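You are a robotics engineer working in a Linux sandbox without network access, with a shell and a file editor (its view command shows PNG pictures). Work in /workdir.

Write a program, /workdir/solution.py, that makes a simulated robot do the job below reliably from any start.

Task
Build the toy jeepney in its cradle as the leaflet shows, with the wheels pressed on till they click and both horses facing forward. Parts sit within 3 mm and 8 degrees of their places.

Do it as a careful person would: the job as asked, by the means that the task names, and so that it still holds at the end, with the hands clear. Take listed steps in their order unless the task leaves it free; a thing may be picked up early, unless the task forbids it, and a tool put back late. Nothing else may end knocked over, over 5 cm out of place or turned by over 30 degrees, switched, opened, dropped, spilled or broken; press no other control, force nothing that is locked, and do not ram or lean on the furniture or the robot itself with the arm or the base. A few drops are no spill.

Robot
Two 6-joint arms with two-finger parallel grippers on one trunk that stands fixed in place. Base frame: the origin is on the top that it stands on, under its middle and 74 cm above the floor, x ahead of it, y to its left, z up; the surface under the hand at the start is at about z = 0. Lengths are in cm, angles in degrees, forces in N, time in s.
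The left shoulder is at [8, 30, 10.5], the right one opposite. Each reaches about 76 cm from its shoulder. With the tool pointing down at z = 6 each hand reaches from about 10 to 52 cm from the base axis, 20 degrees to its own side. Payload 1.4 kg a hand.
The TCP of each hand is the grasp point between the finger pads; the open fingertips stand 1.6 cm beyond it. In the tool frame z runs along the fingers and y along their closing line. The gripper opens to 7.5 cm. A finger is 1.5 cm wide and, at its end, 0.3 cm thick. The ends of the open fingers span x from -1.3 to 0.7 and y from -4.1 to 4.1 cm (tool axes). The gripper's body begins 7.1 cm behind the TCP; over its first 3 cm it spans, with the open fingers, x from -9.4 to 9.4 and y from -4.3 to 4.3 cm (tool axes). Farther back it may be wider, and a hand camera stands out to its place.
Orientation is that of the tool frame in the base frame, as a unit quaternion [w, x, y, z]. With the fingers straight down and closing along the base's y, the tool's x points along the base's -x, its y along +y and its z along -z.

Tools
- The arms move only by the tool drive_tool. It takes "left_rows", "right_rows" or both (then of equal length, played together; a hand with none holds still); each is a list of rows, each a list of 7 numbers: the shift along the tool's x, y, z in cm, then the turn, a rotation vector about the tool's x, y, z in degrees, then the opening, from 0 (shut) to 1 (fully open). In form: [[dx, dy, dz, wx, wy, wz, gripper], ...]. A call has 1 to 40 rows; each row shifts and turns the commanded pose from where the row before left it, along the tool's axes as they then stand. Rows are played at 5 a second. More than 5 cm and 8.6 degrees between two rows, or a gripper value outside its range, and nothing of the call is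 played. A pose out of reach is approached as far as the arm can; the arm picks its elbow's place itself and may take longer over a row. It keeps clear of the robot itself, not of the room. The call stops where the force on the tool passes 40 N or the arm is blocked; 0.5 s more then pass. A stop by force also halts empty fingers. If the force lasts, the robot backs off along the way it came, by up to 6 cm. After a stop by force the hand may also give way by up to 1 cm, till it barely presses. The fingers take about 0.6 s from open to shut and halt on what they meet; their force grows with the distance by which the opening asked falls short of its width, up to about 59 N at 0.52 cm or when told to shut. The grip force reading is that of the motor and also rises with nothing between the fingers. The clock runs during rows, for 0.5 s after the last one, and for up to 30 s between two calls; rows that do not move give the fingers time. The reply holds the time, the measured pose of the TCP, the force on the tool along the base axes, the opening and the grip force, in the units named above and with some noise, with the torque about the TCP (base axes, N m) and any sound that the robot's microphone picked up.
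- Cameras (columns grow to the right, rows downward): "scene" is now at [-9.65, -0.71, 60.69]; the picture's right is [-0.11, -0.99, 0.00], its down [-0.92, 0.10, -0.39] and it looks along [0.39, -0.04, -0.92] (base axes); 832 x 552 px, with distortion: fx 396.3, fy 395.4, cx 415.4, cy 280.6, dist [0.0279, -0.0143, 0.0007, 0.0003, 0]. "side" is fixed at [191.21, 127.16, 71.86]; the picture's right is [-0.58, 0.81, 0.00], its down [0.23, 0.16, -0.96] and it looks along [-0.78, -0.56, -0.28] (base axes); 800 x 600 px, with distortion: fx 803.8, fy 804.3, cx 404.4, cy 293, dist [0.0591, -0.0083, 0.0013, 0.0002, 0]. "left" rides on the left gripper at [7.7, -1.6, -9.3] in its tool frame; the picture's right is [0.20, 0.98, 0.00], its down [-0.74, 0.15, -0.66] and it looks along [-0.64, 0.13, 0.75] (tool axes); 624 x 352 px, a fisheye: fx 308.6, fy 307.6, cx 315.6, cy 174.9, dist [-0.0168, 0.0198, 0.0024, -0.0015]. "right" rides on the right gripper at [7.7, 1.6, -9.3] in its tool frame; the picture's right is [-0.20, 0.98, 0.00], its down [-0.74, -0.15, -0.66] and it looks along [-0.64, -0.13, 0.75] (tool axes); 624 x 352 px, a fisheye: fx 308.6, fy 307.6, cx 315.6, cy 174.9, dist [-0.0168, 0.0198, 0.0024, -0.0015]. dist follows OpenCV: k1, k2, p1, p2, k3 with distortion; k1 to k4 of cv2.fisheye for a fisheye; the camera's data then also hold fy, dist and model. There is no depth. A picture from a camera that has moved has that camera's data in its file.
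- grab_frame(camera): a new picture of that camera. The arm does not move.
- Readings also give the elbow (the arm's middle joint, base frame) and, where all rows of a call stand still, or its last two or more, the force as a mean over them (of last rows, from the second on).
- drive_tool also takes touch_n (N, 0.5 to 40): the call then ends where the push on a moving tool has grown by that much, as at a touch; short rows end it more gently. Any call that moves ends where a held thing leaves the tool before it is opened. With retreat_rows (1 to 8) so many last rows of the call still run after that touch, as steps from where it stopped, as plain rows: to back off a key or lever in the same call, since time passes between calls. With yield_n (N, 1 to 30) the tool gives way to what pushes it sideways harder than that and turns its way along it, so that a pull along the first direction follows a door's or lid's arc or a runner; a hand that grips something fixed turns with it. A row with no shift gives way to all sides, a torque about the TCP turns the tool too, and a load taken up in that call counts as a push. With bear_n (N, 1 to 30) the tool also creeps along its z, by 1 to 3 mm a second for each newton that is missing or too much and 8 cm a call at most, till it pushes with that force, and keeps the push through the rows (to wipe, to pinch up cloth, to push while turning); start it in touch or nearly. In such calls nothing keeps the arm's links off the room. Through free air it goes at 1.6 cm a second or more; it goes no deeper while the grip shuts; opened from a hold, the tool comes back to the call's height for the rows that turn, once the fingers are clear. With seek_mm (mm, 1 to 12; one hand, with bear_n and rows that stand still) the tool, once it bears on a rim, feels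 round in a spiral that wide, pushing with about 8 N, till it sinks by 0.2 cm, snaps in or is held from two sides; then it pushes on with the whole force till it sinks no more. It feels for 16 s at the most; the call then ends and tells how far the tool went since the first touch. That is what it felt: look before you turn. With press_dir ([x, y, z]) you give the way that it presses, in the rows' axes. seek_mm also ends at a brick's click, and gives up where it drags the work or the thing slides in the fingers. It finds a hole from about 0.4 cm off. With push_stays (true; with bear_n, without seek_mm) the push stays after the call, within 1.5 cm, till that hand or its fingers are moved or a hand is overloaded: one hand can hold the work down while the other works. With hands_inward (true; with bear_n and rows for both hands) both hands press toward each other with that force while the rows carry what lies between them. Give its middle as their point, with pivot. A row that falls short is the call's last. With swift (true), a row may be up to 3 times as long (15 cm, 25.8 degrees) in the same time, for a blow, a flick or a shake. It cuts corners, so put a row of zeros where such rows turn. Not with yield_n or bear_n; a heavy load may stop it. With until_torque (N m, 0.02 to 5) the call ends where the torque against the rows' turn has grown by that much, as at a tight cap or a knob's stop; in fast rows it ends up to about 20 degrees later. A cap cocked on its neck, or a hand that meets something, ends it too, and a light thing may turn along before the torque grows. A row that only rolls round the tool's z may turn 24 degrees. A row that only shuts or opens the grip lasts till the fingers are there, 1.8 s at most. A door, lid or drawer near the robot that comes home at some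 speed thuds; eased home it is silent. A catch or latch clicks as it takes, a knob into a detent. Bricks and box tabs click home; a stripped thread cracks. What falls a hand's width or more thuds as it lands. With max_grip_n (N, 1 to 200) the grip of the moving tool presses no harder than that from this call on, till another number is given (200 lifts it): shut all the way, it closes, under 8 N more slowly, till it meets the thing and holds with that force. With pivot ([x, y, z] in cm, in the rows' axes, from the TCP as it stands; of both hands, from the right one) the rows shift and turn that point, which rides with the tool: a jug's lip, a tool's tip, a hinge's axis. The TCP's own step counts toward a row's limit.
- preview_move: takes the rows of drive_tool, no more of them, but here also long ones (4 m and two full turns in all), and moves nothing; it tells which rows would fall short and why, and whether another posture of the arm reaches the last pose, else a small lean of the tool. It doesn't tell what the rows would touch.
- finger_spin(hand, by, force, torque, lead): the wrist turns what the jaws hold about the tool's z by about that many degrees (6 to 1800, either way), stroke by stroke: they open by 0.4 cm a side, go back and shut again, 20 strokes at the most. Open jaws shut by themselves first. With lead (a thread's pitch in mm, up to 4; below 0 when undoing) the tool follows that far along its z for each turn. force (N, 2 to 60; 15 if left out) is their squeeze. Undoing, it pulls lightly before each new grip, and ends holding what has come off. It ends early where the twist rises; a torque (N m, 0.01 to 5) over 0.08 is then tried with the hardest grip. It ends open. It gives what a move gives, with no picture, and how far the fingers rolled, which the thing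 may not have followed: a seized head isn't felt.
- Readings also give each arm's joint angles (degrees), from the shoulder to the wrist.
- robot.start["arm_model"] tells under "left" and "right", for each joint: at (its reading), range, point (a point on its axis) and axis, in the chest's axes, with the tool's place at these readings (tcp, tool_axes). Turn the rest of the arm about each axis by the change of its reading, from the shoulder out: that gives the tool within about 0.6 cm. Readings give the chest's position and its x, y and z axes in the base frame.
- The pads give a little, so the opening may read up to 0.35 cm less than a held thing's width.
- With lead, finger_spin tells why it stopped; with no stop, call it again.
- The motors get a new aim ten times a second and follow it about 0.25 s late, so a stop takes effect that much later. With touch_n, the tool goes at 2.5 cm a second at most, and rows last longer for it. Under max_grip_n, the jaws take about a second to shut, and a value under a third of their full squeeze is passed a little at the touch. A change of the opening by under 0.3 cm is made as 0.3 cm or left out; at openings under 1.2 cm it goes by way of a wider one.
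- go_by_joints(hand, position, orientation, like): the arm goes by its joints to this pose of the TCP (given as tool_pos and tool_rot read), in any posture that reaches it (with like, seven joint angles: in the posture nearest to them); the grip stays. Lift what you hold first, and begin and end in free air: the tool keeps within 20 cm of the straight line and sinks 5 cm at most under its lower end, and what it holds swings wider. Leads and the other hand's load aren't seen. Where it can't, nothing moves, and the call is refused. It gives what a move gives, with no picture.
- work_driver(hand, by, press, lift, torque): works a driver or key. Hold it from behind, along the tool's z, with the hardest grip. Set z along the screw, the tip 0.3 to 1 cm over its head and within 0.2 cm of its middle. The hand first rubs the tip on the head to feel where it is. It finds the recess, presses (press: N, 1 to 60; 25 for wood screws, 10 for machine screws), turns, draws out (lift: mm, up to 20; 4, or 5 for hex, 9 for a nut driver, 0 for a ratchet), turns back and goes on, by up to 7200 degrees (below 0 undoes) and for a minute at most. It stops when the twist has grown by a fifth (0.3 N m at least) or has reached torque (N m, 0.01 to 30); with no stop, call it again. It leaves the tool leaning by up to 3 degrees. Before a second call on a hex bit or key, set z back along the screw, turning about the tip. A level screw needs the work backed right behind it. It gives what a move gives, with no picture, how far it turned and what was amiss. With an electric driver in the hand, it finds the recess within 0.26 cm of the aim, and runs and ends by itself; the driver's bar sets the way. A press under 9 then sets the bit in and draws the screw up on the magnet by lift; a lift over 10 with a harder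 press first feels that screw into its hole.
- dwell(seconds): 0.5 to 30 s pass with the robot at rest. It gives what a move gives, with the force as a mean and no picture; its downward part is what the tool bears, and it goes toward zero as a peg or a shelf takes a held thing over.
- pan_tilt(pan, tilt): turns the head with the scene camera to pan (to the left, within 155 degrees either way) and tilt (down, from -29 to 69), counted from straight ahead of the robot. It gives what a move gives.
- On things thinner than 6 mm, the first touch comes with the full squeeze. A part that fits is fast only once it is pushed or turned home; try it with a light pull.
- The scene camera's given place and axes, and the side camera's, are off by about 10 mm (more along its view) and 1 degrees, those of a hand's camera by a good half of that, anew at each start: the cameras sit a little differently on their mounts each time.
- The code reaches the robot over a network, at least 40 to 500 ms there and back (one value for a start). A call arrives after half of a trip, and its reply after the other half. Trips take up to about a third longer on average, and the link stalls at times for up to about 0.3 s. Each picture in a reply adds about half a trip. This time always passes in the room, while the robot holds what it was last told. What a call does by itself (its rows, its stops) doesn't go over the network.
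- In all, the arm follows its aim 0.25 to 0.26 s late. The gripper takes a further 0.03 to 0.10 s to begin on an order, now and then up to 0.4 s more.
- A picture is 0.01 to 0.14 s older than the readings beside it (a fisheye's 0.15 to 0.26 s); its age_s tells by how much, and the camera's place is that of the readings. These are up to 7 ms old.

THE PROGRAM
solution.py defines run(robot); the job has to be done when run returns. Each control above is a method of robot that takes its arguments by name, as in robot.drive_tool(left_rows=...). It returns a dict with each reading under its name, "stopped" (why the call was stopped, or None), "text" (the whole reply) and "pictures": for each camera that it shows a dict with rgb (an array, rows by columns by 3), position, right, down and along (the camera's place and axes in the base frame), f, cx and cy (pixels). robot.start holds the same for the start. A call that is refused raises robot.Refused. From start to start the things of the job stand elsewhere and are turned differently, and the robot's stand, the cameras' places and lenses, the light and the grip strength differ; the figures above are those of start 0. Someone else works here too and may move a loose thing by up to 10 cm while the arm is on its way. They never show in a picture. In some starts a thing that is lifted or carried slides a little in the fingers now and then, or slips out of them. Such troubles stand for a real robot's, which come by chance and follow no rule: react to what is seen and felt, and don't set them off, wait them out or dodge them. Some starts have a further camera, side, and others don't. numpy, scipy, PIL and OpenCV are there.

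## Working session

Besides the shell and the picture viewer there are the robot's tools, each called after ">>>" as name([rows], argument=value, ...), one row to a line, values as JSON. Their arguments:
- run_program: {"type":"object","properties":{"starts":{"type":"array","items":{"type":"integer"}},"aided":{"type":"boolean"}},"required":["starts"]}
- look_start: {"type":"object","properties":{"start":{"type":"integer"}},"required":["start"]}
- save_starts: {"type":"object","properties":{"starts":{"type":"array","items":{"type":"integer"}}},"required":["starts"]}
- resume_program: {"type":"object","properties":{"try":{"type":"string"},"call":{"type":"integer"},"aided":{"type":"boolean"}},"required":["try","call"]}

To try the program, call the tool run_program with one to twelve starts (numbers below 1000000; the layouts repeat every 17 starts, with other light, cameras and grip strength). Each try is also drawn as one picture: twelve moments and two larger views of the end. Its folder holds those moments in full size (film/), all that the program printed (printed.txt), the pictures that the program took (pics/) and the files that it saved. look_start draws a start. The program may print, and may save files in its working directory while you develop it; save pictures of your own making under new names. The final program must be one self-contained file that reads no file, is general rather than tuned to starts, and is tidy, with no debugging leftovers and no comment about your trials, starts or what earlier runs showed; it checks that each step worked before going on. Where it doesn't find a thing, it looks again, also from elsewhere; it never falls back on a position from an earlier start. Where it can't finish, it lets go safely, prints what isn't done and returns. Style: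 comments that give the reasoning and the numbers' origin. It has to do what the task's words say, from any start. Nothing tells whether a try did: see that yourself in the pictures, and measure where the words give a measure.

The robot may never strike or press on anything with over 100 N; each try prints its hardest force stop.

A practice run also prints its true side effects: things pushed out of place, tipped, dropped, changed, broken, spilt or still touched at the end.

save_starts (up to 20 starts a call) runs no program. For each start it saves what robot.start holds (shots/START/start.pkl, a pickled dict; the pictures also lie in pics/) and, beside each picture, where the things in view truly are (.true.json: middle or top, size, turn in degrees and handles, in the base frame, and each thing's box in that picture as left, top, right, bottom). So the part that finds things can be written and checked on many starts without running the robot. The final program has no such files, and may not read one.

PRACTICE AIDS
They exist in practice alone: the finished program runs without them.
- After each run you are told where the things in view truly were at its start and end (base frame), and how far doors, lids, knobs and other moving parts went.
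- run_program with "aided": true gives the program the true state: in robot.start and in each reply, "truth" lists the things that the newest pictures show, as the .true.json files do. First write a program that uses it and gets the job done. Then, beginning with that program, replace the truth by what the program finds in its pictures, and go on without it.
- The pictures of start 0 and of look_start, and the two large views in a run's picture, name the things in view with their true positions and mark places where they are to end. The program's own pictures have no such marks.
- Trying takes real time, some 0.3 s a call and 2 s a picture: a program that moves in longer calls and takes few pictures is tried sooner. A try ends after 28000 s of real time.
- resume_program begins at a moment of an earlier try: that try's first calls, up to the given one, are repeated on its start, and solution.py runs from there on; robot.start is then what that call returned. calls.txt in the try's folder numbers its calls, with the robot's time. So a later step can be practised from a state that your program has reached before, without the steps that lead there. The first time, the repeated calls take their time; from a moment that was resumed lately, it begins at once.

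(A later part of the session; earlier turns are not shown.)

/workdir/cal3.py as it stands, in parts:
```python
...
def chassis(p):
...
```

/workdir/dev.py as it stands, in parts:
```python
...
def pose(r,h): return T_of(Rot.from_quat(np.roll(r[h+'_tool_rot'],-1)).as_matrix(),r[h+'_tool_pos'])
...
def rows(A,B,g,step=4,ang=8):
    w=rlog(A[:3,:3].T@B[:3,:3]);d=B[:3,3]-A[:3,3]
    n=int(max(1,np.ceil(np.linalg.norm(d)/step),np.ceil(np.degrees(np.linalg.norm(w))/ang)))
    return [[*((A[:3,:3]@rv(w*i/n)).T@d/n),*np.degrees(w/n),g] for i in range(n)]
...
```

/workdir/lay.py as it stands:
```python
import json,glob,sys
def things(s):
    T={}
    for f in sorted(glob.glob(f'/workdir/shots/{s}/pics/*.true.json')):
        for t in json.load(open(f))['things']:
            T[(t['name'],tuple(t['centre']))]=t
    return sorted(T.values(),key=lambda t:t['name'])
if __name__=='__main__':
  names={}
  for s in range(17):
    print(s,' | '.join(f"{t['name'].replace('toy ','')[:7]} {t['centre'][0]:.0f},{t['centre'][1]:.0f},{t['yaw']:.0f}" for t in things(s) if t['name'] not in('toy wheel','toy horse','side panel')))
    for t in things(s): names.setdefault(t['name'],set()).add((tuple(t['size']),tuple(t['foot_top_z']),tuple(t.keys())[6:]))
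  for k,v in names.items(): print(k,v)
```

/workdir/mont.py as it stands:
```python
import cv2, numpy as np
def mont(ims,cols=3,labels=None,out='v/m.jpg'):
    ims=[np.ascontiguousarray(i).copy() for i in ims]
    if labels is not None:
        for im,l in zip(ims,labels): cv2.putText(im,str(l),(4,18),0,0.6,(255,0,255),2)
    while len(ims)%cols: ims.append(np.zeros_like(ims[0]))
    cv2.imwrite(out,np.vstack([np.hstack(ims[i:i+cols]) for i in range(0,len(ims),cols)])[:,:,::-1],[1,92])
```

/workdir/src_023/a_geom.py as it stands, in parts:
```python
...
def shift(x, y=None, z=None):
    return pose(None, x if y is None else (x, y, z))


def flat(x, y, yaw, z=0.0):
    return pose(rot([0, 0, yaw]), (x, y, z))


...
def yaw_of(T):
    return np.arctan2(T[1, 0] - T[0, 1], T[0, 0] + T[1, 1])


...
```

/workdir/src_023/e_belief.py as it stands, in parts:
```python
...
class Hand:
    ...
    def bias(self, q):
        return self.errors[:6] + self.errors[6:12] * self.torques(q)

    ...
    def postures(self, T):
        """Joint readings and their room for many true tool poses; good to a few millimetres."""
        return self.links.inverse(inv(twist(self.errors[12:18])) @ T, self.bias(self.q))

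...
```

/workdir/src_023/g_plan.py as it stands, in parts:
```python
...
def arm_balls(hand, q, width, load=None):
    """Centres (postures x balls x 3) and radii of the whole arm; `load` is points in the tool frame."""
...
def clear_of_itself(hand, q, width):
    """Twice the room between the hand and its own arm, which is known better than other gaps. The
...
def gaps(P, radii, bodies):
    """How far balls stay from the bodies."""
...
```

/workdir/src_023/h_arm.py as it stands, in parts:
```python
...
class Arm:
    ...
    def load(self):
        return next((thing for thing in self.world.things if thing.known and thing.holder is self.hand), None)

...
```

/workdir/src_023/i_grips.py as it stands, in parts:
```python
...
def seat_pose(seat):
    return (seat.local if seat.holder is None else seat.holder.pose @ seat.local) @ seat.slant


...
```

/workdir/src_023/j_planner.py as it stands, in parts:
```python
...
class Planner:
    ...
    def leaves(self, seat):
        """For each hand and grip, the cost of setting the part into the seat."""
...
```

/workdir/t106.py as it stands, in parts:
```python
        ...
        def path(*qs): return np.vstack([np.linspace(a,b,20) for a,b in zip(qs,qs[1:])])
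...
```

```bash
cd /workdir && export OMP_NUM_THREADS=1 OPENBLAS_NUM_THREADS=1 && grep -n "def rand_world" -A22 load.py devrun.py dev.py 2>/dev/null | cut -c1-240; cat > t151.py <<'E'
from devrun import *
import devrun
o=pickle.load(open('/tmp/fk/1009/ck_12.pkl','rb')); B=o[0] if isinstance(o,tuple) else o
if isinstance(B,dict): print(B.keys())
W=B.world
for t in W.things:
    if t.known: print(t.kind,t.pose[:3,3].round(1),round(yaw_of(t.pose)/DEG))
for s in SIDES:
    h=B.stock[s][3]; P=Planner(W,h); seat=B.seats[h]
    print(P.take.min(1),P.leaves(seat).min(1), seat_pose(seat)[:3,3], [np.linalg.norm(H.links.foot[:2]-seat_pose(seat)[:2,3]) for H in W.hands.values()])
E
python t151.py; python lay.py 2>/dev/null | head -20 | cut -c1-200
```

```text
load.py:58:def rand_world(seed):
load.py-59-    """a layout shuffled together from the known ones"""
load.py-60-    g=np.random.default_rng(seed); pool=pickle.load(open('/workdir/pool.pkl','rb'))
load.py-61-    while True:
load.py-62-        W=true_world(seed%17); feet=np.array([H.links.foot for H in W.hands.values()]); ch=W.things[0]; ch.local=pool['chassis'][g.integers(17)][0]; done=[ch]
load.py-63-        for t in W.things[1:]:
load.py-64-            if t.holder is not None: continue
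load.py-65-            far=max(p[1] for p in pool[t.kind]); near=min(p[1] for p in pool[t.kind]); own=[x for x in W.things if x.holder is t]+[t]
load.py-66-            for r in range(60):
load.py-67-                L=pool[t.kind][g.integers(len(pool[t.kind]))][0]; big=t.kind.endswith(('board','leaflet'))
load.py-68-                t.local=ch.local@flat(*(L[:2,3]+g.normal(size=2)*(1.5 if big else 3)),yaw_of(L)+g.normal()*3*DEG if big else g.uniform(0,7))
load.py-69-                sk=np.vstack([apply(x.pose,x.shape.skin) for x in own]); d=np.linalg.norm(feet-t.local[:3,3],axis=1).min()
load.py-70-                if near-2<d<far+.5 and gaps(sk,np.zeros(len(sk)),W.fixtures+[(x.shape,x.pose) for x in done]).min()>1.2 and gaps(sk,np.zeros(len(sk)),W.fixtures).min()>3: done+=own; break
load.py-71-            else: break
load.py-72-        else: return W
chassis [25.9 34.8  0. ] 0
left board [19.9 54.8 -0. ] -6
right board [28.9 18.9  0. ] 1
leaflet [53.6 35.2 -0. ] -1
roof [29.2 34.8 10.4] 0
bonnet [17.1 34.9  4.8] 0
bench [31.6 32.8  4.8] 179
bench [31.6 36.7  4.8] 0
sign [22.1 34.9 11.6] 180
wheel [17. 40.  3.] 0
wheel [33.  39.8  3. ] -1
panel [30.1 38.3  4.8] -1
horse [29.9 58.6  0.8] 84
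windscreen [21.5 34.9  4.8] 0
wheel [17.  29.8  3. ] 179
wheel [33.  29.7  3. ] 180
panel [30.1 31.2  4.8] 0
horse [38.5 14.2  0.8] -89
[0.04 0.9 ] [inf inf] [15.32 33.31  8.08] [np.float64(9.891302981829652), np.float64(63.98814106970822)]
[0.04  inf] [2.06  inf] [15.35 36.51  8.08] [np.float64(11.389039177959061), np.float64(67.15908109526443)]
0 jeepney 44,-24,-134 | parts b 37,18,-140 | route s 36,4,-144 | bench 60,13,65 | bench 59,22,-135 | bonnet 40,42,-93 | roof -10,-25,-150 | windscr 41,9,-50
1 jeepney 31,35,0 | jeepney 60,36,-92 | route s 37,26,100 | bench 14,68,-70 | bench 23,74,-66 | bonnet 38,80,34 | roof 44,-5,92 | windscr 33,47,5
2 jeepney 43,13,-45 | parts b 54,31,-134 | route s 45,25,67 | bench 57,12,158 | bench 76,18,-127 | bonnet 75,37,136 | roof 19,-17,-79 | windscr 59,23,-44
3 jeepney 47,17,-45 | parts b 57,28,-145 | route s 34,29,-151 | bench 79,29,-64 | bench 79,48,165 | bonnet 43,56,-21 | roof 26,-17,121 | windscr 60,18,-55
4 jeepney 60,-2,-133 | parts b 31,6,-117 | route s 42,10,-58 | bench 55,24,114 | bench 66,46,149 | bonnet 56,61,63 | roof 16,-8,-51 | windscr 60,31,-45
5 jeepney 61,1,-134 | parts b 23,9,-136 | route s 21,10,-146 | bench 37,60,-164 | bench 68,43,90 | bonnet 77,56,143 | roof 12,-12,21 | windscr 56,24,-48
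6 jeepney 36,13,-45 | parts b 45,28,-120 | route s 57,9,118 | bench 71,27,8 | bench 55,50,39 | bonnet 34,51,-78 | roof 4,-12,-141 | windscr 52,20,-30
7 parts b 32,50,-85 | parts b 26,3,-79 | route s 38,16,64 | bench 43,38,162 | bench 53,59,69 | bonnet 9,59,-122 | roof 43,-21,62 | windscr 42,47,5
8 jeepney 43,13,-45 | parts b 58,23,-134 | route s 14,-10,-122 | bench 68,33,158 | bench 70,48,2 | bonnet 52,54,-52 | roof 21,-24,-36 | windscr 63,14,-44
9 jeepney 63,-2,-137 | parts b 31,9,-116 | route s 16,2,7 | bench 61,49,-24 | bench 54,22,-42 | bonnet 76,41,29 | roof 20,-16,46 | windscr 58,29,-45
10 jeepney 31,35,0 | parts b 34,53,-93 | route s 37,26,-147 | bench 38,67,-3 | bench 40,76,96 | bonnet 21,73,113 | roof 22,-5,132 | windscr 43,50,-3
11 jeepney 59,-4,-134 | parts b 22,7,-151 | route s 36,-5,117 | bench 63,42,-86 | bench 68,57,67 | bonnet 56,64,151 | roof 18,-19,-102 | windscr 58,22,-44
12 jeepney 26,35,0 | jeepney 53,30,-89 | route s 30,5,129 | bench 10,69,137 | bench 21,76,-10 | bonnet 28,64,-171 | roof 15,-3,134 | windscr 35,45,-3
13 jeepney 62,-1,-140 | parts b 50,44,-140 | route s 26,24,152 | bench 66,28,-46 | bench 74,52,-48 | bonnet 62,52,-129 | roof 21,-14,-141 | windscr 54,35,-50
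14 jeepney 29,-1,-45 | parts b 46,14,-132 | route s 5,8,6 | bench 42,35,108 | bench 75,18,46 | bonnet 55,38,-130 | roof -9,-22,-127 | windscr 51,6,-42
15 jeepney 55,1,-140 | parts b 23,5,-132 | route s 22,33,145 | bench 68,42,-179 | bench 29,50,-66 | bonnet 56,61,-76 | roof 15,-13,145 | windscr 57,26,-41
16 jeepney 43,13,-45 | parts b 56,28,-140 | route s 61,9,-35 | bench 61,42,113 | bench 81,31,3 | bonnet 69,52,37 | roof 24,-23,77 | windscr 60,18,-50
jeepney leaflet {((42.0, 19.3, 26.5), (0.0, 26.5), ('box',))}
parts board {((13.0, 25.0, 1.5), (0.0, 1.5), ('box',))}
route sign {((0.7, 5.2, 2.6), (0.0, 2.6), ('box',)), ((0.7, 5.2, 2.6), (0.0, 3.5), ()), ((0.7, 5.2, 2.6), (0.0, 0.7), ('box',)), ((0.7, 5.2, 2.6), (0.0, 2.6), ()), ((0.7, 5.2, 2.6), (0.8, 3.4), ('box'
```

```bash
cd /workdir && cat src/i_grips.py; grep -n "class Space" -A75 src/g_plan.py
```

```text
# ----------------------------------------------------------------------------------------------
# Grips. A grip is the tool's pose in a part's frame. Grips that differ only by a turn under
# which the part looks the same form a family: any member may take it and any other set it down.
# ----------------------------------------------------------------------------------------------
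def off_centre(spot, axis, offsets, cost):
    """Spots to either side, for a part that lies flat: the tips then stay above the table. They
    stand 0.7 cm beyond the spot, and 1 cm at a slant."""
    return [(np.add(spot, side * by * np.eye(3)[axis]), cost + by) for side in SIDES for by in offsets]


# Per kind: closing axis, width there, and pairs of (where the pads go, extra cost).
FACES = {
    "wheel": [(0, 4.36, [((0, 0.15, 0), 0), *off_centre((0, 0, 0), 1, [0.5], 0.5)])],
    "bench": [(1, 1.5, [((0, 0, 1.8), 0), ((-2.2, 0, 1.8), 0.5), ((-4.2, 0, 1.8), 1.5), ((-3.5, 0, 0.9), 2)])],
    "bonnet": [(1, 5.46, [((0, 0, 2.2), 0), ((-2, 0, 2.3), 0.7), ((2, 0, 2.3), 0.7)]),
               (0, 2.44, [((-1.79, side * 1.6, 4.1), 8) for side in SIDES])],       # by a horse's socket
    "roof": [(1, 3.86, [((1.3, 0, 2.15), 0), ((-1.2, 0, 2.15), 0.3)])],
    "panel": [(1, 0.66, [((x, 0, 5.0), (x / 5) ** 2) for x in (0, -3.6, 3.6, -6.6, 6.6)])],
    "windscreen": [(0, 0.66, [((0, y, 5.0), abs(y) / 4) for y in (0, -2.3, 2.3)]), (1, 6.06, [((0, 0, 4.6), 0.8)])],
    "sign": [(0, 0.66, [((0, 0, 1.7), 0)]), (1, 5.12, [((0, 0, 1.7), 0.8)])],
    "horse": [(1, 0.58, [((-0.05, 0, 1.95), 0), ((-0.9, 0, 2.6), 1.0), ((0.7, 0, 2.2), 1.2)])],
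}
# More of them for a part that has tumbled.
EDGES = {
    "wheel": [(0, 4.36, off_centre((0, 0, 0), 1, [0.8], 1.5))],
    "bench": [(2, 2.12, off_centre((-3.5, 0, 1.06), 1, [0.35], 2) + off_centre((0, 0, 1.06), 1, [0.35], 1.5))],
    "bonnet": [(1, 5.46, [(spot, 1) for spot in ((0, 0, -0.1), (3.2, 0, 0.3), (-3.2, 0, 0.3), (3.3, 0, 1.0))])],
    "panel": [(2, 6.17, off_centre((-4.5, 0, 3.08), 1, [0.55, 0.8], 2.5) + off_centre((4.5, 0, 3.08), 1, [0.55, 0.8], 2.5))],
    "windscreen": [(1, 6.06, off_centre((0, 0, 3.2), 0, [0.55, 0.8], 2.5))],
    "sign": [(1, 5.12, off_centre((0, 0, 1.7), 0, [0.55, 0.8], 2.5))],
    "horse": [(0, 2.38, off_centre((0.18, 0, 1.7), 1, [0.55, 0.8], 4))],
}
SPARE_TO_TAKE, SPARE_TO_LEAVE = 1.2, 0.7    # cm that the fingers open beyond the part's width
LIFT = 1.5 * UP     # frees a part from any slot or peg, with 0.7 cm to spare

# A place for a part: its pose in a holder's frame (None: the table), the shift that frees it,
# and the turn with which the part is held there before it is let go of.
Seat = collections.namedtuple("Seat", "holder local way_out slant", defaults=[np.eye(4)])


def seat_pose(seat):
    return (seat.local if seat.holder is None else seat.holder.pose @ seat.local) @ seat.slant


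def way_out_of(seat):
    return seat.way_out if seat.holder is None else seat.holder.pose[:3, :3] @ seat.way_out


def same_looking_turns(part):
    """What comes from a board is kept the way round that it had there."""
    if part.kind == "wheel":
        return np.array([pose(rot([0, a, 0])) for a in np.arange(0, 360, 15) * DEG])
    return np.array([np.eye(4)] + [HALF_TURN] * (part.kind in LOOK_ALIKE_TURNED and part.found_loose))


@functools.lru_cache(maxsize=None)
def grips_on(kind, tumbled):
    """Rows of (pose, width, extra cost), for every tilt at which the hand keeps clear of the part."""
    rows = []
    for (axis, width, spots), sign in itertools.product(FACES[kind] + EDGES.get(kind, []) * tumbled, SIDES):
        closing, fingers = sign * np.eye(3)[axis], np.eye(3)[axis - 1]
        balls = hand_balls(round(min(width + 0.6, OPEN), 1), 0)
        for (spot, cost), tilt in itertools.product(spots, np.arange(0, 360, 10) * DEG):
            T = pose(np.c_[np.cross(closing, fingers), closing, fingers] @ rot([0, tilt, 0]), spot) @ shift(-PAD)
            if (SHAPES[kind].distance(apply(T, balls[:, :3])) > balls[:, 3] - 0.05).all():
                rows.append((T, width, cost))
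    return rows


class Grips:
    """All grips on a part, family after family; if it is in a hand, that grip comes first."""

    def __init__(self, part):
        rows = [(inv(part.local), part.holder.width, 0)] if isinstance(part.holder, Hand) else []
        poses, widths, costs = map(np.array, zip(*rows, *grips_on(part.kind, part.tumbled)))
        turns = same_looking_turns(part)
        self.size, self.pose = len(turns), (turns @ poses[:, None]).reshape(-1, 4, 4)
        self.width, self.cost = np.repeat(widths, self.size), np.repeat(costs, self.size)

    def keep_clear_of(self, riders):
        """Makes those grips dear at which the hand would touch what stands on the part."""
        for rider, k in itertools.product(riders, range(len(self.pose))):
            balls = hand_balls(round(min(self.width[k] + SPARE_TO_TAKE, OPEN), 1), 0)
            self.cost[k] += 20 * (gaps(apply(self.pose[k], balls[:, :3]), balls[:, 3], [(rider.shape, rider.local)]).min() < 0.3)

    def best_in_family(self, costs):
        """For each grip (last axis), the least cost among the members of its family."""
        return np.repeat(costs.reshape(*costs.shape[:-1], -1, self.size).min(-1), self.size, axis=-1)


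def skewed(X, lean, turn, below):
    """For tool poses X, the step that leans the closing line and turns it about the upright, about
    points that lie `below` the pads."""
    up, steps = X[:, 2, :3], np.tile(np.eye(4), (len(X), 1, 1))
    leaned, pivot = Rotation.from_rotvec(lean * DEG * np.cross(up, (0, 1, 0))), PAD - below[:, None] * up
    turned = Rotation.from_rotvec(turn * DEG * up) * leaned
    steps[:, :3, :3], steps[:, :3, 3] = turned.as_matrix(), pivot - turned.apply(pivot)
    return steps


def straddles(shape, T, opening):
    """Whether the open fingers can come to the pose T, in a part's frame, without touching it."""
    balls = hand_balls(round(opening, 1), 0)
    balls = np.vstack([balls[balls[:, 2] > -5] - (0, 0, back, 0) for back in (0, 1.5)])
    return (shape.distance(apply(T, balls[:, :3])) - balls[:, 3]).min() > 0.2


def pose_costs(space, X, widths, openings, way_out, slack=0):
    """The cost (inf: impossible) of working at tool poses X: the hand has to come and go along its
    fingers at that opening, and to make the shift `way_out` at that width. Upright and roomy is cheap.
    With `slack` at 1, the margins that the joints' limits and the hand's balls have are given up."""
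    cost, jaws = np.full(len(X), np.inf), np.broadcast_to(np.c_[widths, np.minimum(openings, OPEN)], (len(X), 2))
    hand, possible = space.hand, X[:, 2, 2] < -0.3
    for shut, wide in np.unique(jaws[possible], axis=0):
        i = np.flatnonzero(possible & (jaws == (shut, wide)).all(1))
        clear, room = np.full(len(X), FAR), np.full(len(X), np.inf)
        for back, out, space.width in ((0, 0, wide), (STAND_OFF / 2, 0, wide), (0, 1, shut), (0, 0, shut), (STAND_OFF, 0, wide)):
            q, to_limits = hand.postures(shift(out * way_out) @ X[i] @ shift(0, 0, -back))
            room[i] = np.minimum(room[i], to_limits)
            if back < STAND_OFF:        # at a pinch, half the stand-off will do
                i, q = (array[to_limits > (1 - 1.5 * slack) * DEG] for array in (i, q))
            if len(i):
                clear[i] = np.minimum(clear[i], space.clearance(q))
            i = i[clear[i] > -0.15 * slack]
        cost[i] = 2 * (np.arccos(np.clip(-X[i, 2, 2], -1, 1)) ** 2 + ramp(room[i], 12 * DEG, 0) ** 2 +
                       ramp(clear[i], 0.6, 0) ** 2)
    return cost
79:class Space:
80-    """Where one arm may go at this opening, with the thing that it holds, among the other things."""
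81-
82-    def __init__(self, world, hand, width, without=(), other_parked=False):
83-        held = [t for t in world.things if t.known and t.chain[0].holder is hand and t.chain[0] not in without]
84-        self.hand, self.width = hand, width
85-        self.load = np.vstack([apply(inv(hand.pose) @ t.pose, t.shape.skin) for t in held]) if held else None
86-        self.bodies = world.obstacles([*without, *held])
87-        self.bodies += [(shape, t.pose) for kind, shape in (("leaflet", WALL_BEHIND), ("chassis", BEHIND_JEEPNEY))
88-                        for t in world.things if t.placed and t.kind == kind][:1]
89-        other = next(h for h in world.hands.values() if h is not hand)
90-        centres, radii = arm_balls(other, (other.parking if other_parked else other.q)[None], OPEN)
91-        self.other = cKDTree(centres[0, radii > 0.9])
92-
93-    def clearance(self, q):
94-        centres, radii = arm_balls(self.hand, np.atleast_2d(q), self.width, self.load)
95-        gap = gaps(centres.reshape(-1, 3), np.tile(radii, len(centres)), self.bodies).reshape(len(centres), -1)
96-        big = radii > 0.9
97-        to_other = self.other.query(centres[:, big], distance_upper_bound=15)[0] - radii[big] - 7
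98-        return np.c_[gap, to_other, centres[..., 2] - radii, clear_of_itself(self.hand, q, self.width)].min(1)
99-
100-    def postures_near(self, poses):
101-        """Postures for the poses; a joint that would pass its limit stays short of it."""
102-        links = self.hand.links
103-        return np.clip(self.hand.postures(np.array(poses))[0], links.low + 0.04, links.high - 0.04)
104-
105-    def exits(self, q):
106-        """Postures through which to leave q: raised, drawn back along the fingers, or folded up."""
107-        T = self.hand.pose_at(q)
108-        inward = unit((self.hand.links.foot - T[:3, 3]) * (1, 1, 0))
109-        poses = [shift(up * UP + back * inward) @ T for up in (2.5, 6, 11) for back in (0, up / 2)]
110-        poses += [T @ shift(0, 0, -back) for back in (4, 9)]
111-        return [*self.postures_near(poses), *(np.r_[q[0], fold, 0, q[5]] for fold in FOLDS)]
112-
113-    def side_exits(self, q):
114-        """More of them: raised to any side, or folded up with the hand rolled."""
115-        sides = [(np.cos(a), np.sin(a), 2) for a in np.arange(0, 360, 60) * DEG]
116-        poses = [shift(np.multiply(side, far)) @ self.hand.pose_at(q) for side in sides for far in (1.2, 3.5)]
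117-        return [*self.postures_near(poses), *(np.r_[q[0], fold, 0, roll * DEG] for fold in FOLDS for roll in (-90, 0, 90))]
118-
119-    def route(self, start, goal, margin):
120-        """Postures close together from start to goal, and their clearances; None if there is no way.
121-        Near either end, the margin shrinks to what that end has."""
122-        ends = np.array([start, goal])
123-        at_ends, places = self.clearance(ends), self.hand.links.forward(ends)[0][:, :3, 3]
124-
125-        @functools.lru_cache(maxsize=None)
126-        def leg(i, j):
127-            q = np.linspace(nodes[i], nodes[j], int(cost[i, j] / 1.5) + 2)
128-            away = np.linalg.norm(self.hand.links.forward(q)[0][:, None, :3, 3] - places, axis=2)
129-            need = np.minimum(margin, (at_ends - 0.1 + 0.2 * away).min(1))
130-            if self.hand.links.room(q).min() < min(0, self.hand.links.room(ends).min()) - 0.01:
131-                return None
132-            if (self.clearance(q[::4]) < need[::4]).any():
133-                return None
134-            clear = self.clearance(q)
135-            return (q, clear) if (clear >= need).all() else None
136-
137-        nodes = ends
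138-        for exits in (self.exits, self.side_exits, lambda q: np.repeat(self.exits(q), 3, 0) + RANDOM.normal(0, 0.3, (33, 6))):
139-            more = np.vstack([exits(q) for q in ends])
140-            more = more[(self.hand.links.room(more) > 0.02) & (self.clearance(more) > min(margin, at_ends.min() - 0.1))]
141-            nodes = np.vstack([nodes, more])
142-            leg.cache_clear()
143-            cost = np.linalg.norm((nodes[:, None] - nodes) * (45, 45, 35, 25, 20, 15), axis=2) + 2
144-            while True:
145-                total, before = dijkstra(cost, indices=1, return_predecessors=True)
146-                if np.isinf(total[0]):
147-                    break
148-                i, legs = 0, []
149-                while i != 1 and leg(i, before[i]):
150-                    legs.append(leg(i, before[i]))
151-                    i = before[i]
152-                if i == 1:
153-                    return [np.concatenate(part) for part in zip(*legs)]
154-                cost[i, before[i]] = cost[before[i], i] = np.inf
```

```bash
cd /workdir && export OMP_NUM_THREADS=1 OPENBLAS_NUM_THREADS=1 && ls -d runs/*_start{12,29,97,114,131,148,165,182,199,216} 2>/dev/null; cat > t152.py <<'E'
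from devrun import *
import devrun
def best(P,seat,slants):
    return min((P.leaves(seat._replace(slant=pose(rot(np.array(s)*DEG)))).min(),s) for s in slants)
S0=[(0,0,0)]+[(l,0,t) for l in(-8,8) for t in(0,-4,4)]
S1=[(l,p,t) for l in(-10,0,10) for p in (0,) for t in(0,-8,8)]
for f in sys.argv[1:]:
    o=pickle.load(open(f,'rb')); B=o[0] if isinstance(o,tuple) else o; W=B.world; c0=B.chassis.local.copy()
    h=B.stock[-1][3]; h0=B.stock[1][3]
    print(f,c0[:2,3].round(2),round(yaw_of(c0)/DEG,1),(W.hands['left'].errors[:6]/DEG).round(1))
    for dx in(-1,-.5,0,.5):
        row=[]
        for dy in(-.5,0,.5):
            B.chassis.local=shift(dx,dy,0)@c0; h0.holder,h0.local=B.boards[1],h0.home if h0.holder is B.boards[1] else h0.local
            r=''
            for x in (h0,h):
                P=Planner(W,x); seat=B.seats[x]; a=best(P,seat,S0); r+=f' {a[0]:.1f}{a[1]}'.replace(', ',',')
                if np.isinf(a[0]): b=best(P,seat,S1); r+=f'->{b[0]:.1f}{b[1]}'.replace(', ',',')
            row.append(r)
        print(dx,' |'.join(row))
E
python t152.py /tmp/fk/1009/ck_12.pkl runs/023_start216/ck_12.pkl runs/022_start199/ck_12.pkl
```

```text
runs/007_start12
runs/015_start97
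runs/016_start114
runs/017_start131
runs/019_start165
runs/022_start199
runs/023_start216
/tmp/fk/1009/ck_12.pkl [25.9  34.82] -0.5 [-0.1 -0.3 -2.6 -0.6  0.7  3.2]
-1  2.1(-8,0,4) inf(-8,0,-4)->inf(-10,0,-8) | 1.9(0,0,0) inf(-8,0,-4)->3.0(-10,0,-8) | 1.7(0,0,0) inf(-8,0,-4)->2.1(-10,0,-8)
-0.5  2.1(-8,0,4) inf(-8,0,-4)->inf(-10,0,-8) | 2.1(0,0,0) inf(-8,0,-4)->3.0(-10,0,-8) | 1.5(0,0,0) inf(-8,0,-4)->2.1(-10,0,-8)
0  2.1(-8,0,4) inf(-8,0,-4)->inf(-10,0,-8) | 2.1(0,0,0) inf(-8,0,-4)->3.8(-10,0,-8) | 1.3(0,0,0) inf(-8,0,-4)->2.1(-10,0,-8)
0.5  2.0(-8,0,4) inf(-8,0,-4)->inf(-10,0,-8) | 1.9(-8,0,4) inf(-8,0,-4)->3.7(-10,0,-8) | 1.2(0,0,0) 3.9(-8,0,-4)
runs/023_start216/ck_12.pkl [26.21 34.97] 0.8 [-0.2 -0.4  0.1 -0.8  0.5 -1.4]
-1  1.6(0,0,0) inf(-8,0,-4)->2.1(-10,0,-8) | 1.4(8,0,-4) 2.1(-8,0,-4) | 1.3(8,0,-4) 2.1(-8,0,-4)
-0.5  1.3(0,0,0) inf(-8,0,-4)->2.1(-10,0,-8) | 1.2(8,0,-4) 2.1(-8,0,-4) | 1.1(8,0,-4) 2.1(-8,0,-4)
0  1.1(0,0,0) 2.1(-8,0,-4) | 1.1(8,0,-4) 2.1(-8,0,-4) | 0.9(8,0,-4) 2.1(-8,0,0)
0.5  0.9(0,0,0) 2.2(-8,0,-4) | 0.8(8,0,-4) 2.1(-8,0,-4) | 0.6(8,0,-4) 2.0(-8,0,0)
runs/022_start199/ck_12.pkl [26.17 34.88] -0.2 [-1.1 -0.3 -0.1 -0.8  0.5 -1.3]
-1  1.6(0,0,0) inf(-8,0,-4)->2.2(-10,0,-8) | 1.5(8,0,-4) 2.1(-8,0,-4) | 1.3(8,0,-4) 2.1(-8,0,-4)
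-0.5  1.3(0,0,0) 3.8(-8,0,-4) | 1.3(8,0,-4) 2.1(-8,0,-4) | 1.2(8,0,-4) 2.1(-8,0,0)
0  1.1(0,0,0) 2.4(-8,0,-4) | 1.0(8,0,-4) 2.1(-8,0,-4) | 0.8(8,0,-4) 2.1(-8,0,0)
0.5  0.9(0,0,0) 2.1(-8,0,-4) | 0.7(8,0,-4) 2.1(-8,0,-4) | 0.6(8,0,-4) 2.0(-8,0,0)
```

```bash
cd /workdir && export OMP_NUM_THREADS=1 OPENBLAS_NUM_THREADS=1 && sed -n 1,78p src/g_plan.py; cat > t153.py <<'E'
from devrun import *
import devrun
o=pickle.load(open(sys.argv[1],'rb')); B=o[0] if isinstance(o,tuple) else o; W=B.world
h=B.stock[-1][3]; P=Planner(W,h); hand=W.hands['left']; sp=P.spaces[0]; sp.width=1.3
for sl in [(0,0,0),(-8,0,-4),(8,0,-4),(-8,0,4),(8,0,4)]:
    seat=B.seats[h]._replace(slant=pose(rot(np.array(sl)*DEG))); X=seat_pose(seat)@P.grips.pose; rows=[]
    for k in np.flatnonzero(X[:,2,2]<-.3):
        q,room=hand.postures(np.array([X[k],X[k]@shift(0,0,-STAND_OFF/2),shift(LIFT)@X[k]]))
        c,r=arm_balls(hand,q,1.3,None); g=gaps(c.reshape(-1,3),np.tile(r,3),sp.bodies).min(); s=clear_of_itself(hand,q,1.3).min()
        rows.append((round(min(room.min()/DEG/3,g,s),2),k,round(room.min()/DEG,1),round(g,2),round(s,2),(q[0]/DEG).round(0),P.grips.pose[k][:3,3].round(1),X[k][:3,2].round(2)))
    print(sl)
    for r in sorted(rows,key=lambda r:-r[0])[:4]: print('  ',*r)
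print(hand.links.low/DEG,hand.links.high/DEG)
E
python t153.py /tmp/fk/1009/ck_12.pkl;  python t153.py runs/023_start216/ck_12.pkl | head -10
```

```text
# ----------------------------------------------------------------------------------------------
# Room to move. The arm is a set of balls, and paths are sought among postures that keep clear.
# ----------------------------------------------------------------------------------------------
FAR = 4.0                           # clearances beyond this are of no interest
FOLDS = np.array([(0, 85, 78), (-20, 90, 80), (-37, 104, 82)]) * DEG     # shoulder, elbow, pitch; the hand is high
RANDOM = np.random.default_rng(0)
# The leaflet stands at the table's back edge; the wall rises there.
# Till the leaflet is found, all the room behind the jeepney is shunned.
WALL_BEHIND = Shape([box(11, 60, -150, 150, 0, 100, ANY)])
BEHIND_JEEPNEY = Shape([prism([(17, 0), (60, 0), (60, 28), (31, 28)], 1, -32, 26, ANY), box(37, 60, -150, 150, 0, 100, ANY)])


def finger_section(z):
    """The back edge (x) and the inner and outer faces (y) of the hull round a finger."""
    return [np.interp(-z, (-1.6, 6.0), ends) for ends in ((-0.8, -9.8), (0, 0.2), (0.29, 2.4))]


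@functools.lru_cache(maxsize=64)
def hand_balls(width, camera_side):
    """Rows of (x, y, z, radius) in the tool frame. The farther from the tips, the more to spare."""
    balls = []
    for z in (1.45, 1.05, 0.6, 0.1, -0.5, -1.2, -2.0, -3.0, -4.1, -5.4):
        back, inner, outer = finger_section(z)
        r = (outer - inner) / 2
        balls += [(x, s * (width / 2 + inner + r), z, r + 0.04 * (1.45 - z)) for s in SIDES
                  for x in np.linspace(back + 1.8 * r, 0.54 - r, 3 if z > -2.5 else 4)]
    slides = max(4.3, width / 2 + 2.6) - 1.2
    balls += [(x, y, -7.2, 1.7) for x in (-8.6, -5.9, -3.2, -0.5) for y in np.linspace(-slides, slides, 4)]
    balls += [(x, y, -8.6, 1.8) for x in (-8.1, -0.5) for y in (-3.1, 0, 3.1)]
    balls += [(-4.4, 0, z, 3.6) for z in (-11, -14, -17, -20)]
    balls += [(x, camera_side * (x + 1.5) / 5.8, -12.1 + 0.23 * x, 1.0) for x in (0.5, 2.3, 4.1, 5.9)]
    return np.array(balls + [(8.4, camera_side * 1.7, -10.2, 1.7), (8.9, camera_side * 1.8, -11.2, 1.9)])


def arm_balls(hand, q, width, load=None):
    """Centres (postures x balls x 3) and radii of the whole arm; `load` is points in the tool frame."""
    T, joints, swing_axis = hand.links.forward(q + hand.bias(hand.q))
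    balls = hand_balls(round(width, 1), np.sign(hand.camera.local[1, 3]))
    if load is not None:
        balls = np.vstack([balls, np.c_[load, np.zeros(len(load))]])
    centres = [balls[:, :3] @ T[:, :3, :3].transpose(0, 2, 1) + T[:, None, :3, 3],
               joints[:, 3:] + np.array([4, 7.5])[:, None] * swing_axis[:, None]]
    for link, shares in enumerate([(0.6, 0.8, 1), (0.2, 0.4, 0.6, 0.8, 1)]):
        centres.append(joints[:, link, None] + np.array(shares)[:, None] * np.diff(joints, axis=1)[:, link, None])
    return apply(twist(hand.errors[12:18]), np.concatenate(centres, 1)), np.r_[balls[:, 3], 3.8, 3.8, [5.0] * 8]


def clear_of_itself(hand, q, width):
    """Twice the room between the hand and its own arm, which is known better than other gaps. The
    camera (the last six balls) touches the upper arm 3.7 cm from its axis. The robot halts the gripper
    4.9 cm from that axis, and the camera up to 4.7 cm from the plate across the arm's foot."""
    T, joints, _ = hand.links.forward(q)
    balls = hand_balls(round(width, 1), np.sign(hand.camera.local[1, 3]))
    P = balls[:, :3] @ T[:, :3, :3].transpose(0, 2, 1) + T[:, None, :3, 3]
    to_foot = np.linalg.norm(np.maximum(np.abs(P[:, -6:] - hand.links.foot - 2 * UP) - (0, 7, 2), 0), axis=2)
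    P, axis = P - joints[:, None, 0], unit(joints[:, 1] - joints[:, 0])[:, None]
    to_arm = np.linalg.norm(P - axis * np.clip((P * axis).sum(2, keepdims=True), 0, UPPER_ARM), axis=2)
    return 2 * np.c_[to_arm - balls[:, 3] - np.r_[np.full(len(balls) - 6, 5.3), [4.0] * 6], to_foot - balls[-6:, 3] - 5.3].min(1)


def gaps(P, radii, bodies):
    """How far balls stay from the bodies."""
    gap = np.full(len(P), FAR)
    lo, hi = P.min(0) - FAR - radii.max(), P.max(0) + FAR + radii.max()
    for shape, T in bodies:
        centre = apply(T, shape.centre)
        if (centre + shape.radius < lo).any() or (centre - shape.radius > hi).any():
            continue
        local = apply(inv(T), P)
        outside = np.abs(local - shape.centre) - (shape.hi.max(0) - shape.centre)
        near = np.flatnonzero(np.maximum(np.maximum(outside[:, 0], outside[:, 1]), outside[:, 2]) - radii < gap)
        for part in np.array_split(near, len(near) // 4000 + 1):
            gap[part] = np.minimum(gap[part], shape.distance(local[part]) - radii[part])
    return gap


(0, 0, 0)
   -1.07 191 -3.2 -1.04 -0.72 [  9.  -8. 124.  86.   3.   5.] [0.9 0.  3.1] [-0.34  0.   -0.94]
   -1.54 119 -2.9 -1.17 -1.54 [  9. -10. 126.  86.   3.   6.] [0.2 0.  2.8] [-0.34  0.   -0.94]
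   -1.67 190 0.1 -0.82 -1.67 [ 10. -18. 127.  83.   1.   7.] [0.8 0.  3.1] [-0.17  0.   -0.99]
   -1.87 155 -4.7 -0.98 -1.87 [ 10. -12. 126.  88.   3.   6.] [-0.7  0.   3.5] [-0.34  0.   -0.94]
(-8, 0, -4)
   -0.28 151 -0.4 1.02 -0.28 [ 43. -44. 135.  83. -21.  42.] [-1.3  0.   3.4] [ 0.34 -0.16 -0.93]
   -0.65 152 0.4 1.07 -0.65 [ 32. -36. 133.  83. -13.  32.] [-1.2  0.   3.5] [ 0.17 -0.15 -0.97]
   -0.7 153 -0.9 0.73 -0.7 [ 24. -28. 130.  84.  -8.  25.] [-1.   0.   3.5] [-0.   -0.14 -0.99]
   -0.71 190 -1.0 -0.71 -0.25 [ 17. -16. 126.  84.  -4.  19.] [0.8 0.  3.1] [-0.18 -0.12 -0.98]
(8, 0, -4)
   -1.11 191 -3.0 -1.11 -0.83 [  0.  -9. 125.  86.   9.  -2.] [0.9 0.  3.1] [-0.33  0.16 -0.93]
   -1.69 119 -2.6 -1.0 -1.69 [  0. -11. 127.  86.   9.  -2.] [0.2 0.  2.8] [-0.33  0.16 -0.93]
   -1.87 120 -5.6 -1.84 -0.71 [  1.  -1. 125.  89.   9.  -3.] [0.3 0.  2.8] [-0.49  0.16 -0.86]
   -1.99 190 0.3 -0.71 -1.99 [  0. -19. 128.  83.   8.  -0.] [0.8 0.  3.1] [-0.17  0.15 -0.97]
(-8, 0, 4)
   -1.01 190 -0.8 -0.98 -1.01 [ 20. -15. 126.  84.  -5.  14.] [0.8 0.  3.1] [-0.17 -0.15 -0.97]
   -1.34 191 -4.0 -1.14 -0.22 [ 17.  -6. 123.  87.  -3.  12.] [0.9 0.  3.1] [-0.34 -0.15 -0.93]
   -1.37 119 -3.7 -1.37 -0.97 [ 18.  -8. 125.  87.  -3.  13.] [0.2 0.  2.8] [-0.34 -0.15 -0.93]
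   -1.72 154 -2.9 -0.25 -1.72 [ 22. -19. 128.  86.  -5.  16.] [-0.8  0.   3.5] [-0.17 -0.15 -0.97]
(8, 0, 4)
   -0.91 190 0.2 -0.79 -0.91 [  4. -18. 128.  83.   7.  -5.] [0.8 0.  3.1] [-0.18  0.13 -0.98]
   -1.02 191 -3.1 -0.94 0.24 [  4.  -8. 125.  86.   7.  -5.] [0.9 0.  3.1] [-0.34  0.11 -0.93]
   -1.1 119 -2.7 -1.1 -0.6 [  4. -10. 127.  86.   7.  -5.] [0.2 0.  2.8] [-0.34  0.11 -0.93]
   -1.54 155 -4.6 -0.88 -0.96 [  4. -12. 127.  88.   7.  -5.] [-0.7  0.   3.5] [-0.34  0.11 -0.93]
[-173.  -88.    2.  -88.  -88. -118.] [148. 118. 175.  88.  88. 118.]
(0, 0, 0)
   -0.78 190 0.1 -0.78 0.02 [ 11. -16. 124.  83.   1.  11.] [0.8 0.  3.1] [-0.18 -0.01 -0.98]
   -0.93 154 -2.0 -0.32 -0.93 [ 12. -19. 126.  85.   1.  12.] [-0.8  0.   3.5] [-0.18 -0.01 -0.98]
   -0.95 189 3.4 -0.03 -0.95 [ 13. -26. 128.  80.  -0.  13.] [0.6 0.  3.1] [-0. -0. -1.]
   -1.15 191 -3.5 -1.07 0.76 [  9.  -6. 121.  87.   2.  10.] [0.9 0.  3.1] [-0.35 -0.01 -0.94]
(-8, 0, -4)
   0.65 188 4.4 0.65 0.83 [ 26. -32. 130.  78. -12.  30.] [0.4 0.  3.1] [ 0.17 -0.15 -0.97]
   0.43 116 3.7 0.43 0.55 [ 28. -33. 131.  79. -12.  31.] [-0.3  0.   2.8] [ 0.17 -0.15 -0.97]
   0.35 152 1.0 1.07 1.37 [ 30. -35. 130.  82. -13.  34.] [-1.2  0.   3.5] [ 0.17 -0.15 -0.97]
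   0.32 151 0.9 1.02 1.31 [ 41. -42. 133.  81. -20.  42.] [-1.3  0.   3.4] [ 0.33 -0.15 -0.93]
```

```bash
cd /workdir && export OMP_NUM_THREADS=1 OPENBLAS_NUM_THREADS=1 && cat > t154.py <<'E'
from devrun import *
import devrun
o=pickle.load(open(sys.argv[1],'rb')); B=o[0] if isinstance(o,tuple) else o; W=B.world
h=B.stock[-1][3]; P=Planner(W,h)
for l in(-8,-10,-12):
    print(l,[ (t,p,round(P.leaves(B.seats[h]._replace(slant=pose(rot(np.array((l,p,t))*DEG)))).min(),1)) for t in(0,-2,-4,-6,-8) for p in (0,)])
for p in(-5,5): print(p,[ (l,t,round(P.leaves(B.seats[h]._replace(slant=pose(rot(np.array((l,p,t))*DEG)))).min(),1)) for l in (-8,-10) for t in(-4,-6)])
E
python t154.py /tmp/fk/1009/ck_12.pkl | sed 's/np.float64//g'; grep -n "horse" src/b_kit.py | head; python - <<'E'
import glob,pickle,numpy as np,sys
sys.path.insert(0,'/workdir')
from devrun import *
E=[]
for f in sorted(glob.glob('/workdir/runs/02[23]*/ck_12.pkl')):
    try: o=pickle.load(open(f,'rb'))
    except Exception as e: continue
    B=o[0] if isinstance(o,tuple) else o; H=B.world.hands['left']; q=np.array([26,-32,130,78,-12,30])*DEG; E.append(H.bias(q)/DEG)
E=np.array(E); print(len(E),E.mean(0).round(1),E.std(0).round(1),E.min(0).round(1),E.max(0).round(1))
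E
```

```text
-8 [(0, 0, (inf)), (-2, 0, (inf)), (-4, 0, (inf)), (-6, 0, (inf)), (-8, 0, (inf))]
-10 [(0, 0, (inf)), (-2, 0, (inf)), (-4, 0, (inf)), (-6, 0, (inf)), (-8, 0, (3.8))]
-12 [(0, 0, (inf)), (-2, 0, (inf)), (-4, 0, (inf)), (-6, 0, (3.9)), (-8, 0, (2.2))]
-5 [(-8, -4, (inf)), (-8, -6, (inf)), (-10, -4, (inf)), (-10, -6, (inf))]
5 [(-8, -4, (inf)), (-8, -6, (inf)), (-10, -4, (inf)), (-10, -6, (inf))]
38:            slot("horse", 9.55, 4.8, 90 * side, BOARD_TOP, (0.48, 1.04)),
87:def horse_solids():
100:    "windscreen": windscreen_solids(), "horse": horse_solids(), "wheel": wheel_solids(),
109:           "horse": [(90, 0, 0), (-90, 0, 0), (0, -76, 0), (0, 73, 0), (0, 128, 0), (0, 147, 0)],
23 [-0.2 -0.1  0.1  0.8  0.3 -0.1] [0.9 0.3 0.3 1.3 1.  2.4] [-1.4 -0.5 -0.5 -1.  -2.  -7. ] [2.  0.6 0.7 3.9 1.9 4.7]
```

```bash
cd /workdir && export OMP_NUM_THREADS=1 OPENBLAS_NUM_THREADS=1 && cat > t155.py <<'E'
from devrun import *
import devrun,glob
def ld(f):
    o=pickle.load(open(f,'rb')); return o[0] if isinstance(o,tuple) else o
B=ld('runs/023_start216/ck_12.pkl'); W=B.world; H=W.hands['left']; c0=B.chassis.local.copy(); g=np.random.default_rng(0)
def best(P,seat,slants): return min((round(float(P.leaves(seat._replace(slant=pose(rot(np.array(s)*DEG)))).min()),1),s) for s in slants)
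S0=[(0,0,0)]+[(l,0,t) for l in(-8,8) for t in(0,-4,4)]; S1=[(l,0,t) for l in(-10,10) for t in(-7,7)]
for f in sorted(glob.glob('runs/02[023]*/ck_12.pkl')):
    try: O=ld(f).world.hands['left']
    except Exception: continue
    H.errors[:18]=O.errors[:18]; H.camera.local=O.camera.local; B.chassis.local=flat(26.1+g.normal()*.1,34.95+g.normal()*.1,g.normal()*.5*DEG)
    h=B.stock[-1][3]; P=Planner(W,h); a=best(P,B.seats[h],S0)
    print(f[5:17],a,best(P,B.seats[h],S1) if a[0]>3 else '',end=' ; ')
E
python t155.py | fold -w 200
```

```text
020_start173 (1.7, (-8, 0, -4))  ; 020_start174 (2.1, (-8, 0, -4))  ; 020_start175 (2.0, (-8, 0, 0))  ; 020_start176 (1.7, (-8, 0, -4))  ; 020_start177 (0.9, (0, 0, 0))  ; 020_start179 (2.1, (-8, 0, -
4))  ; 020_start181 (1.9, (-8, 0, 0))  ; 020_start183 (inf, (-8, 0, -4)) (2.2, (-10, 0, -7)) ; 020_start186 (1.9, (-8, 0, -4))  ; 020_start191 (2.1, (-8, 0, -4))  ; 022_start187 (1.7, (-8, 0, 0))  ; 0
22_start189 (2.1, (-8, 0, -4))  ; 022_start190 (1.7, (-8, 0, -4))  ; 022_start193 (1.5, (-8, 0, -4))  ; 022_start195 (2.1, (-8, 0, -4))  ; 022_start196 (2.1, (-8, 0, -4))  ; 022_start199 (2.1, (-8, 0,
 -4))  ; 022_start200 (inf, (-8, 0, -4)) (2.1, (-10, 0, -7)) ; 022_start201 (1.8, (-8, 0, -4))  ; 022_start202 (2.1, (-8, 0, -4))  ; 022_start203 (2.1, (-8, 0, -4))  ; 023_start204 (1.6, (-8, 0, 0))  
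; 023_start206 (2.0, (-8, 0, 0))  ; 023_start207 (1.8, (-8, 0, -4))  ; 023_start208 (2.1, (-8, 0, -4))  ; 023_start209 (2.1, (-8, 0, -4))  ; 023_start211 (0.7, (0, 0, 0))  ; 023_start213 (2.1, (-8, 0,
 -4))  ; 023_start214 (2.1, (-8, 0, -4))  ; 023_start216 (2.1, (-8, 0, -4))  ; 023_start217 (inf, (-8, 0, -4)) (2.1, (-10, 0, -7)) ; 023_start218 (1.8, (-8, 0, -4))  ; 023_start220 (1.9, (-8, 0, -4)) 
 ; 
```

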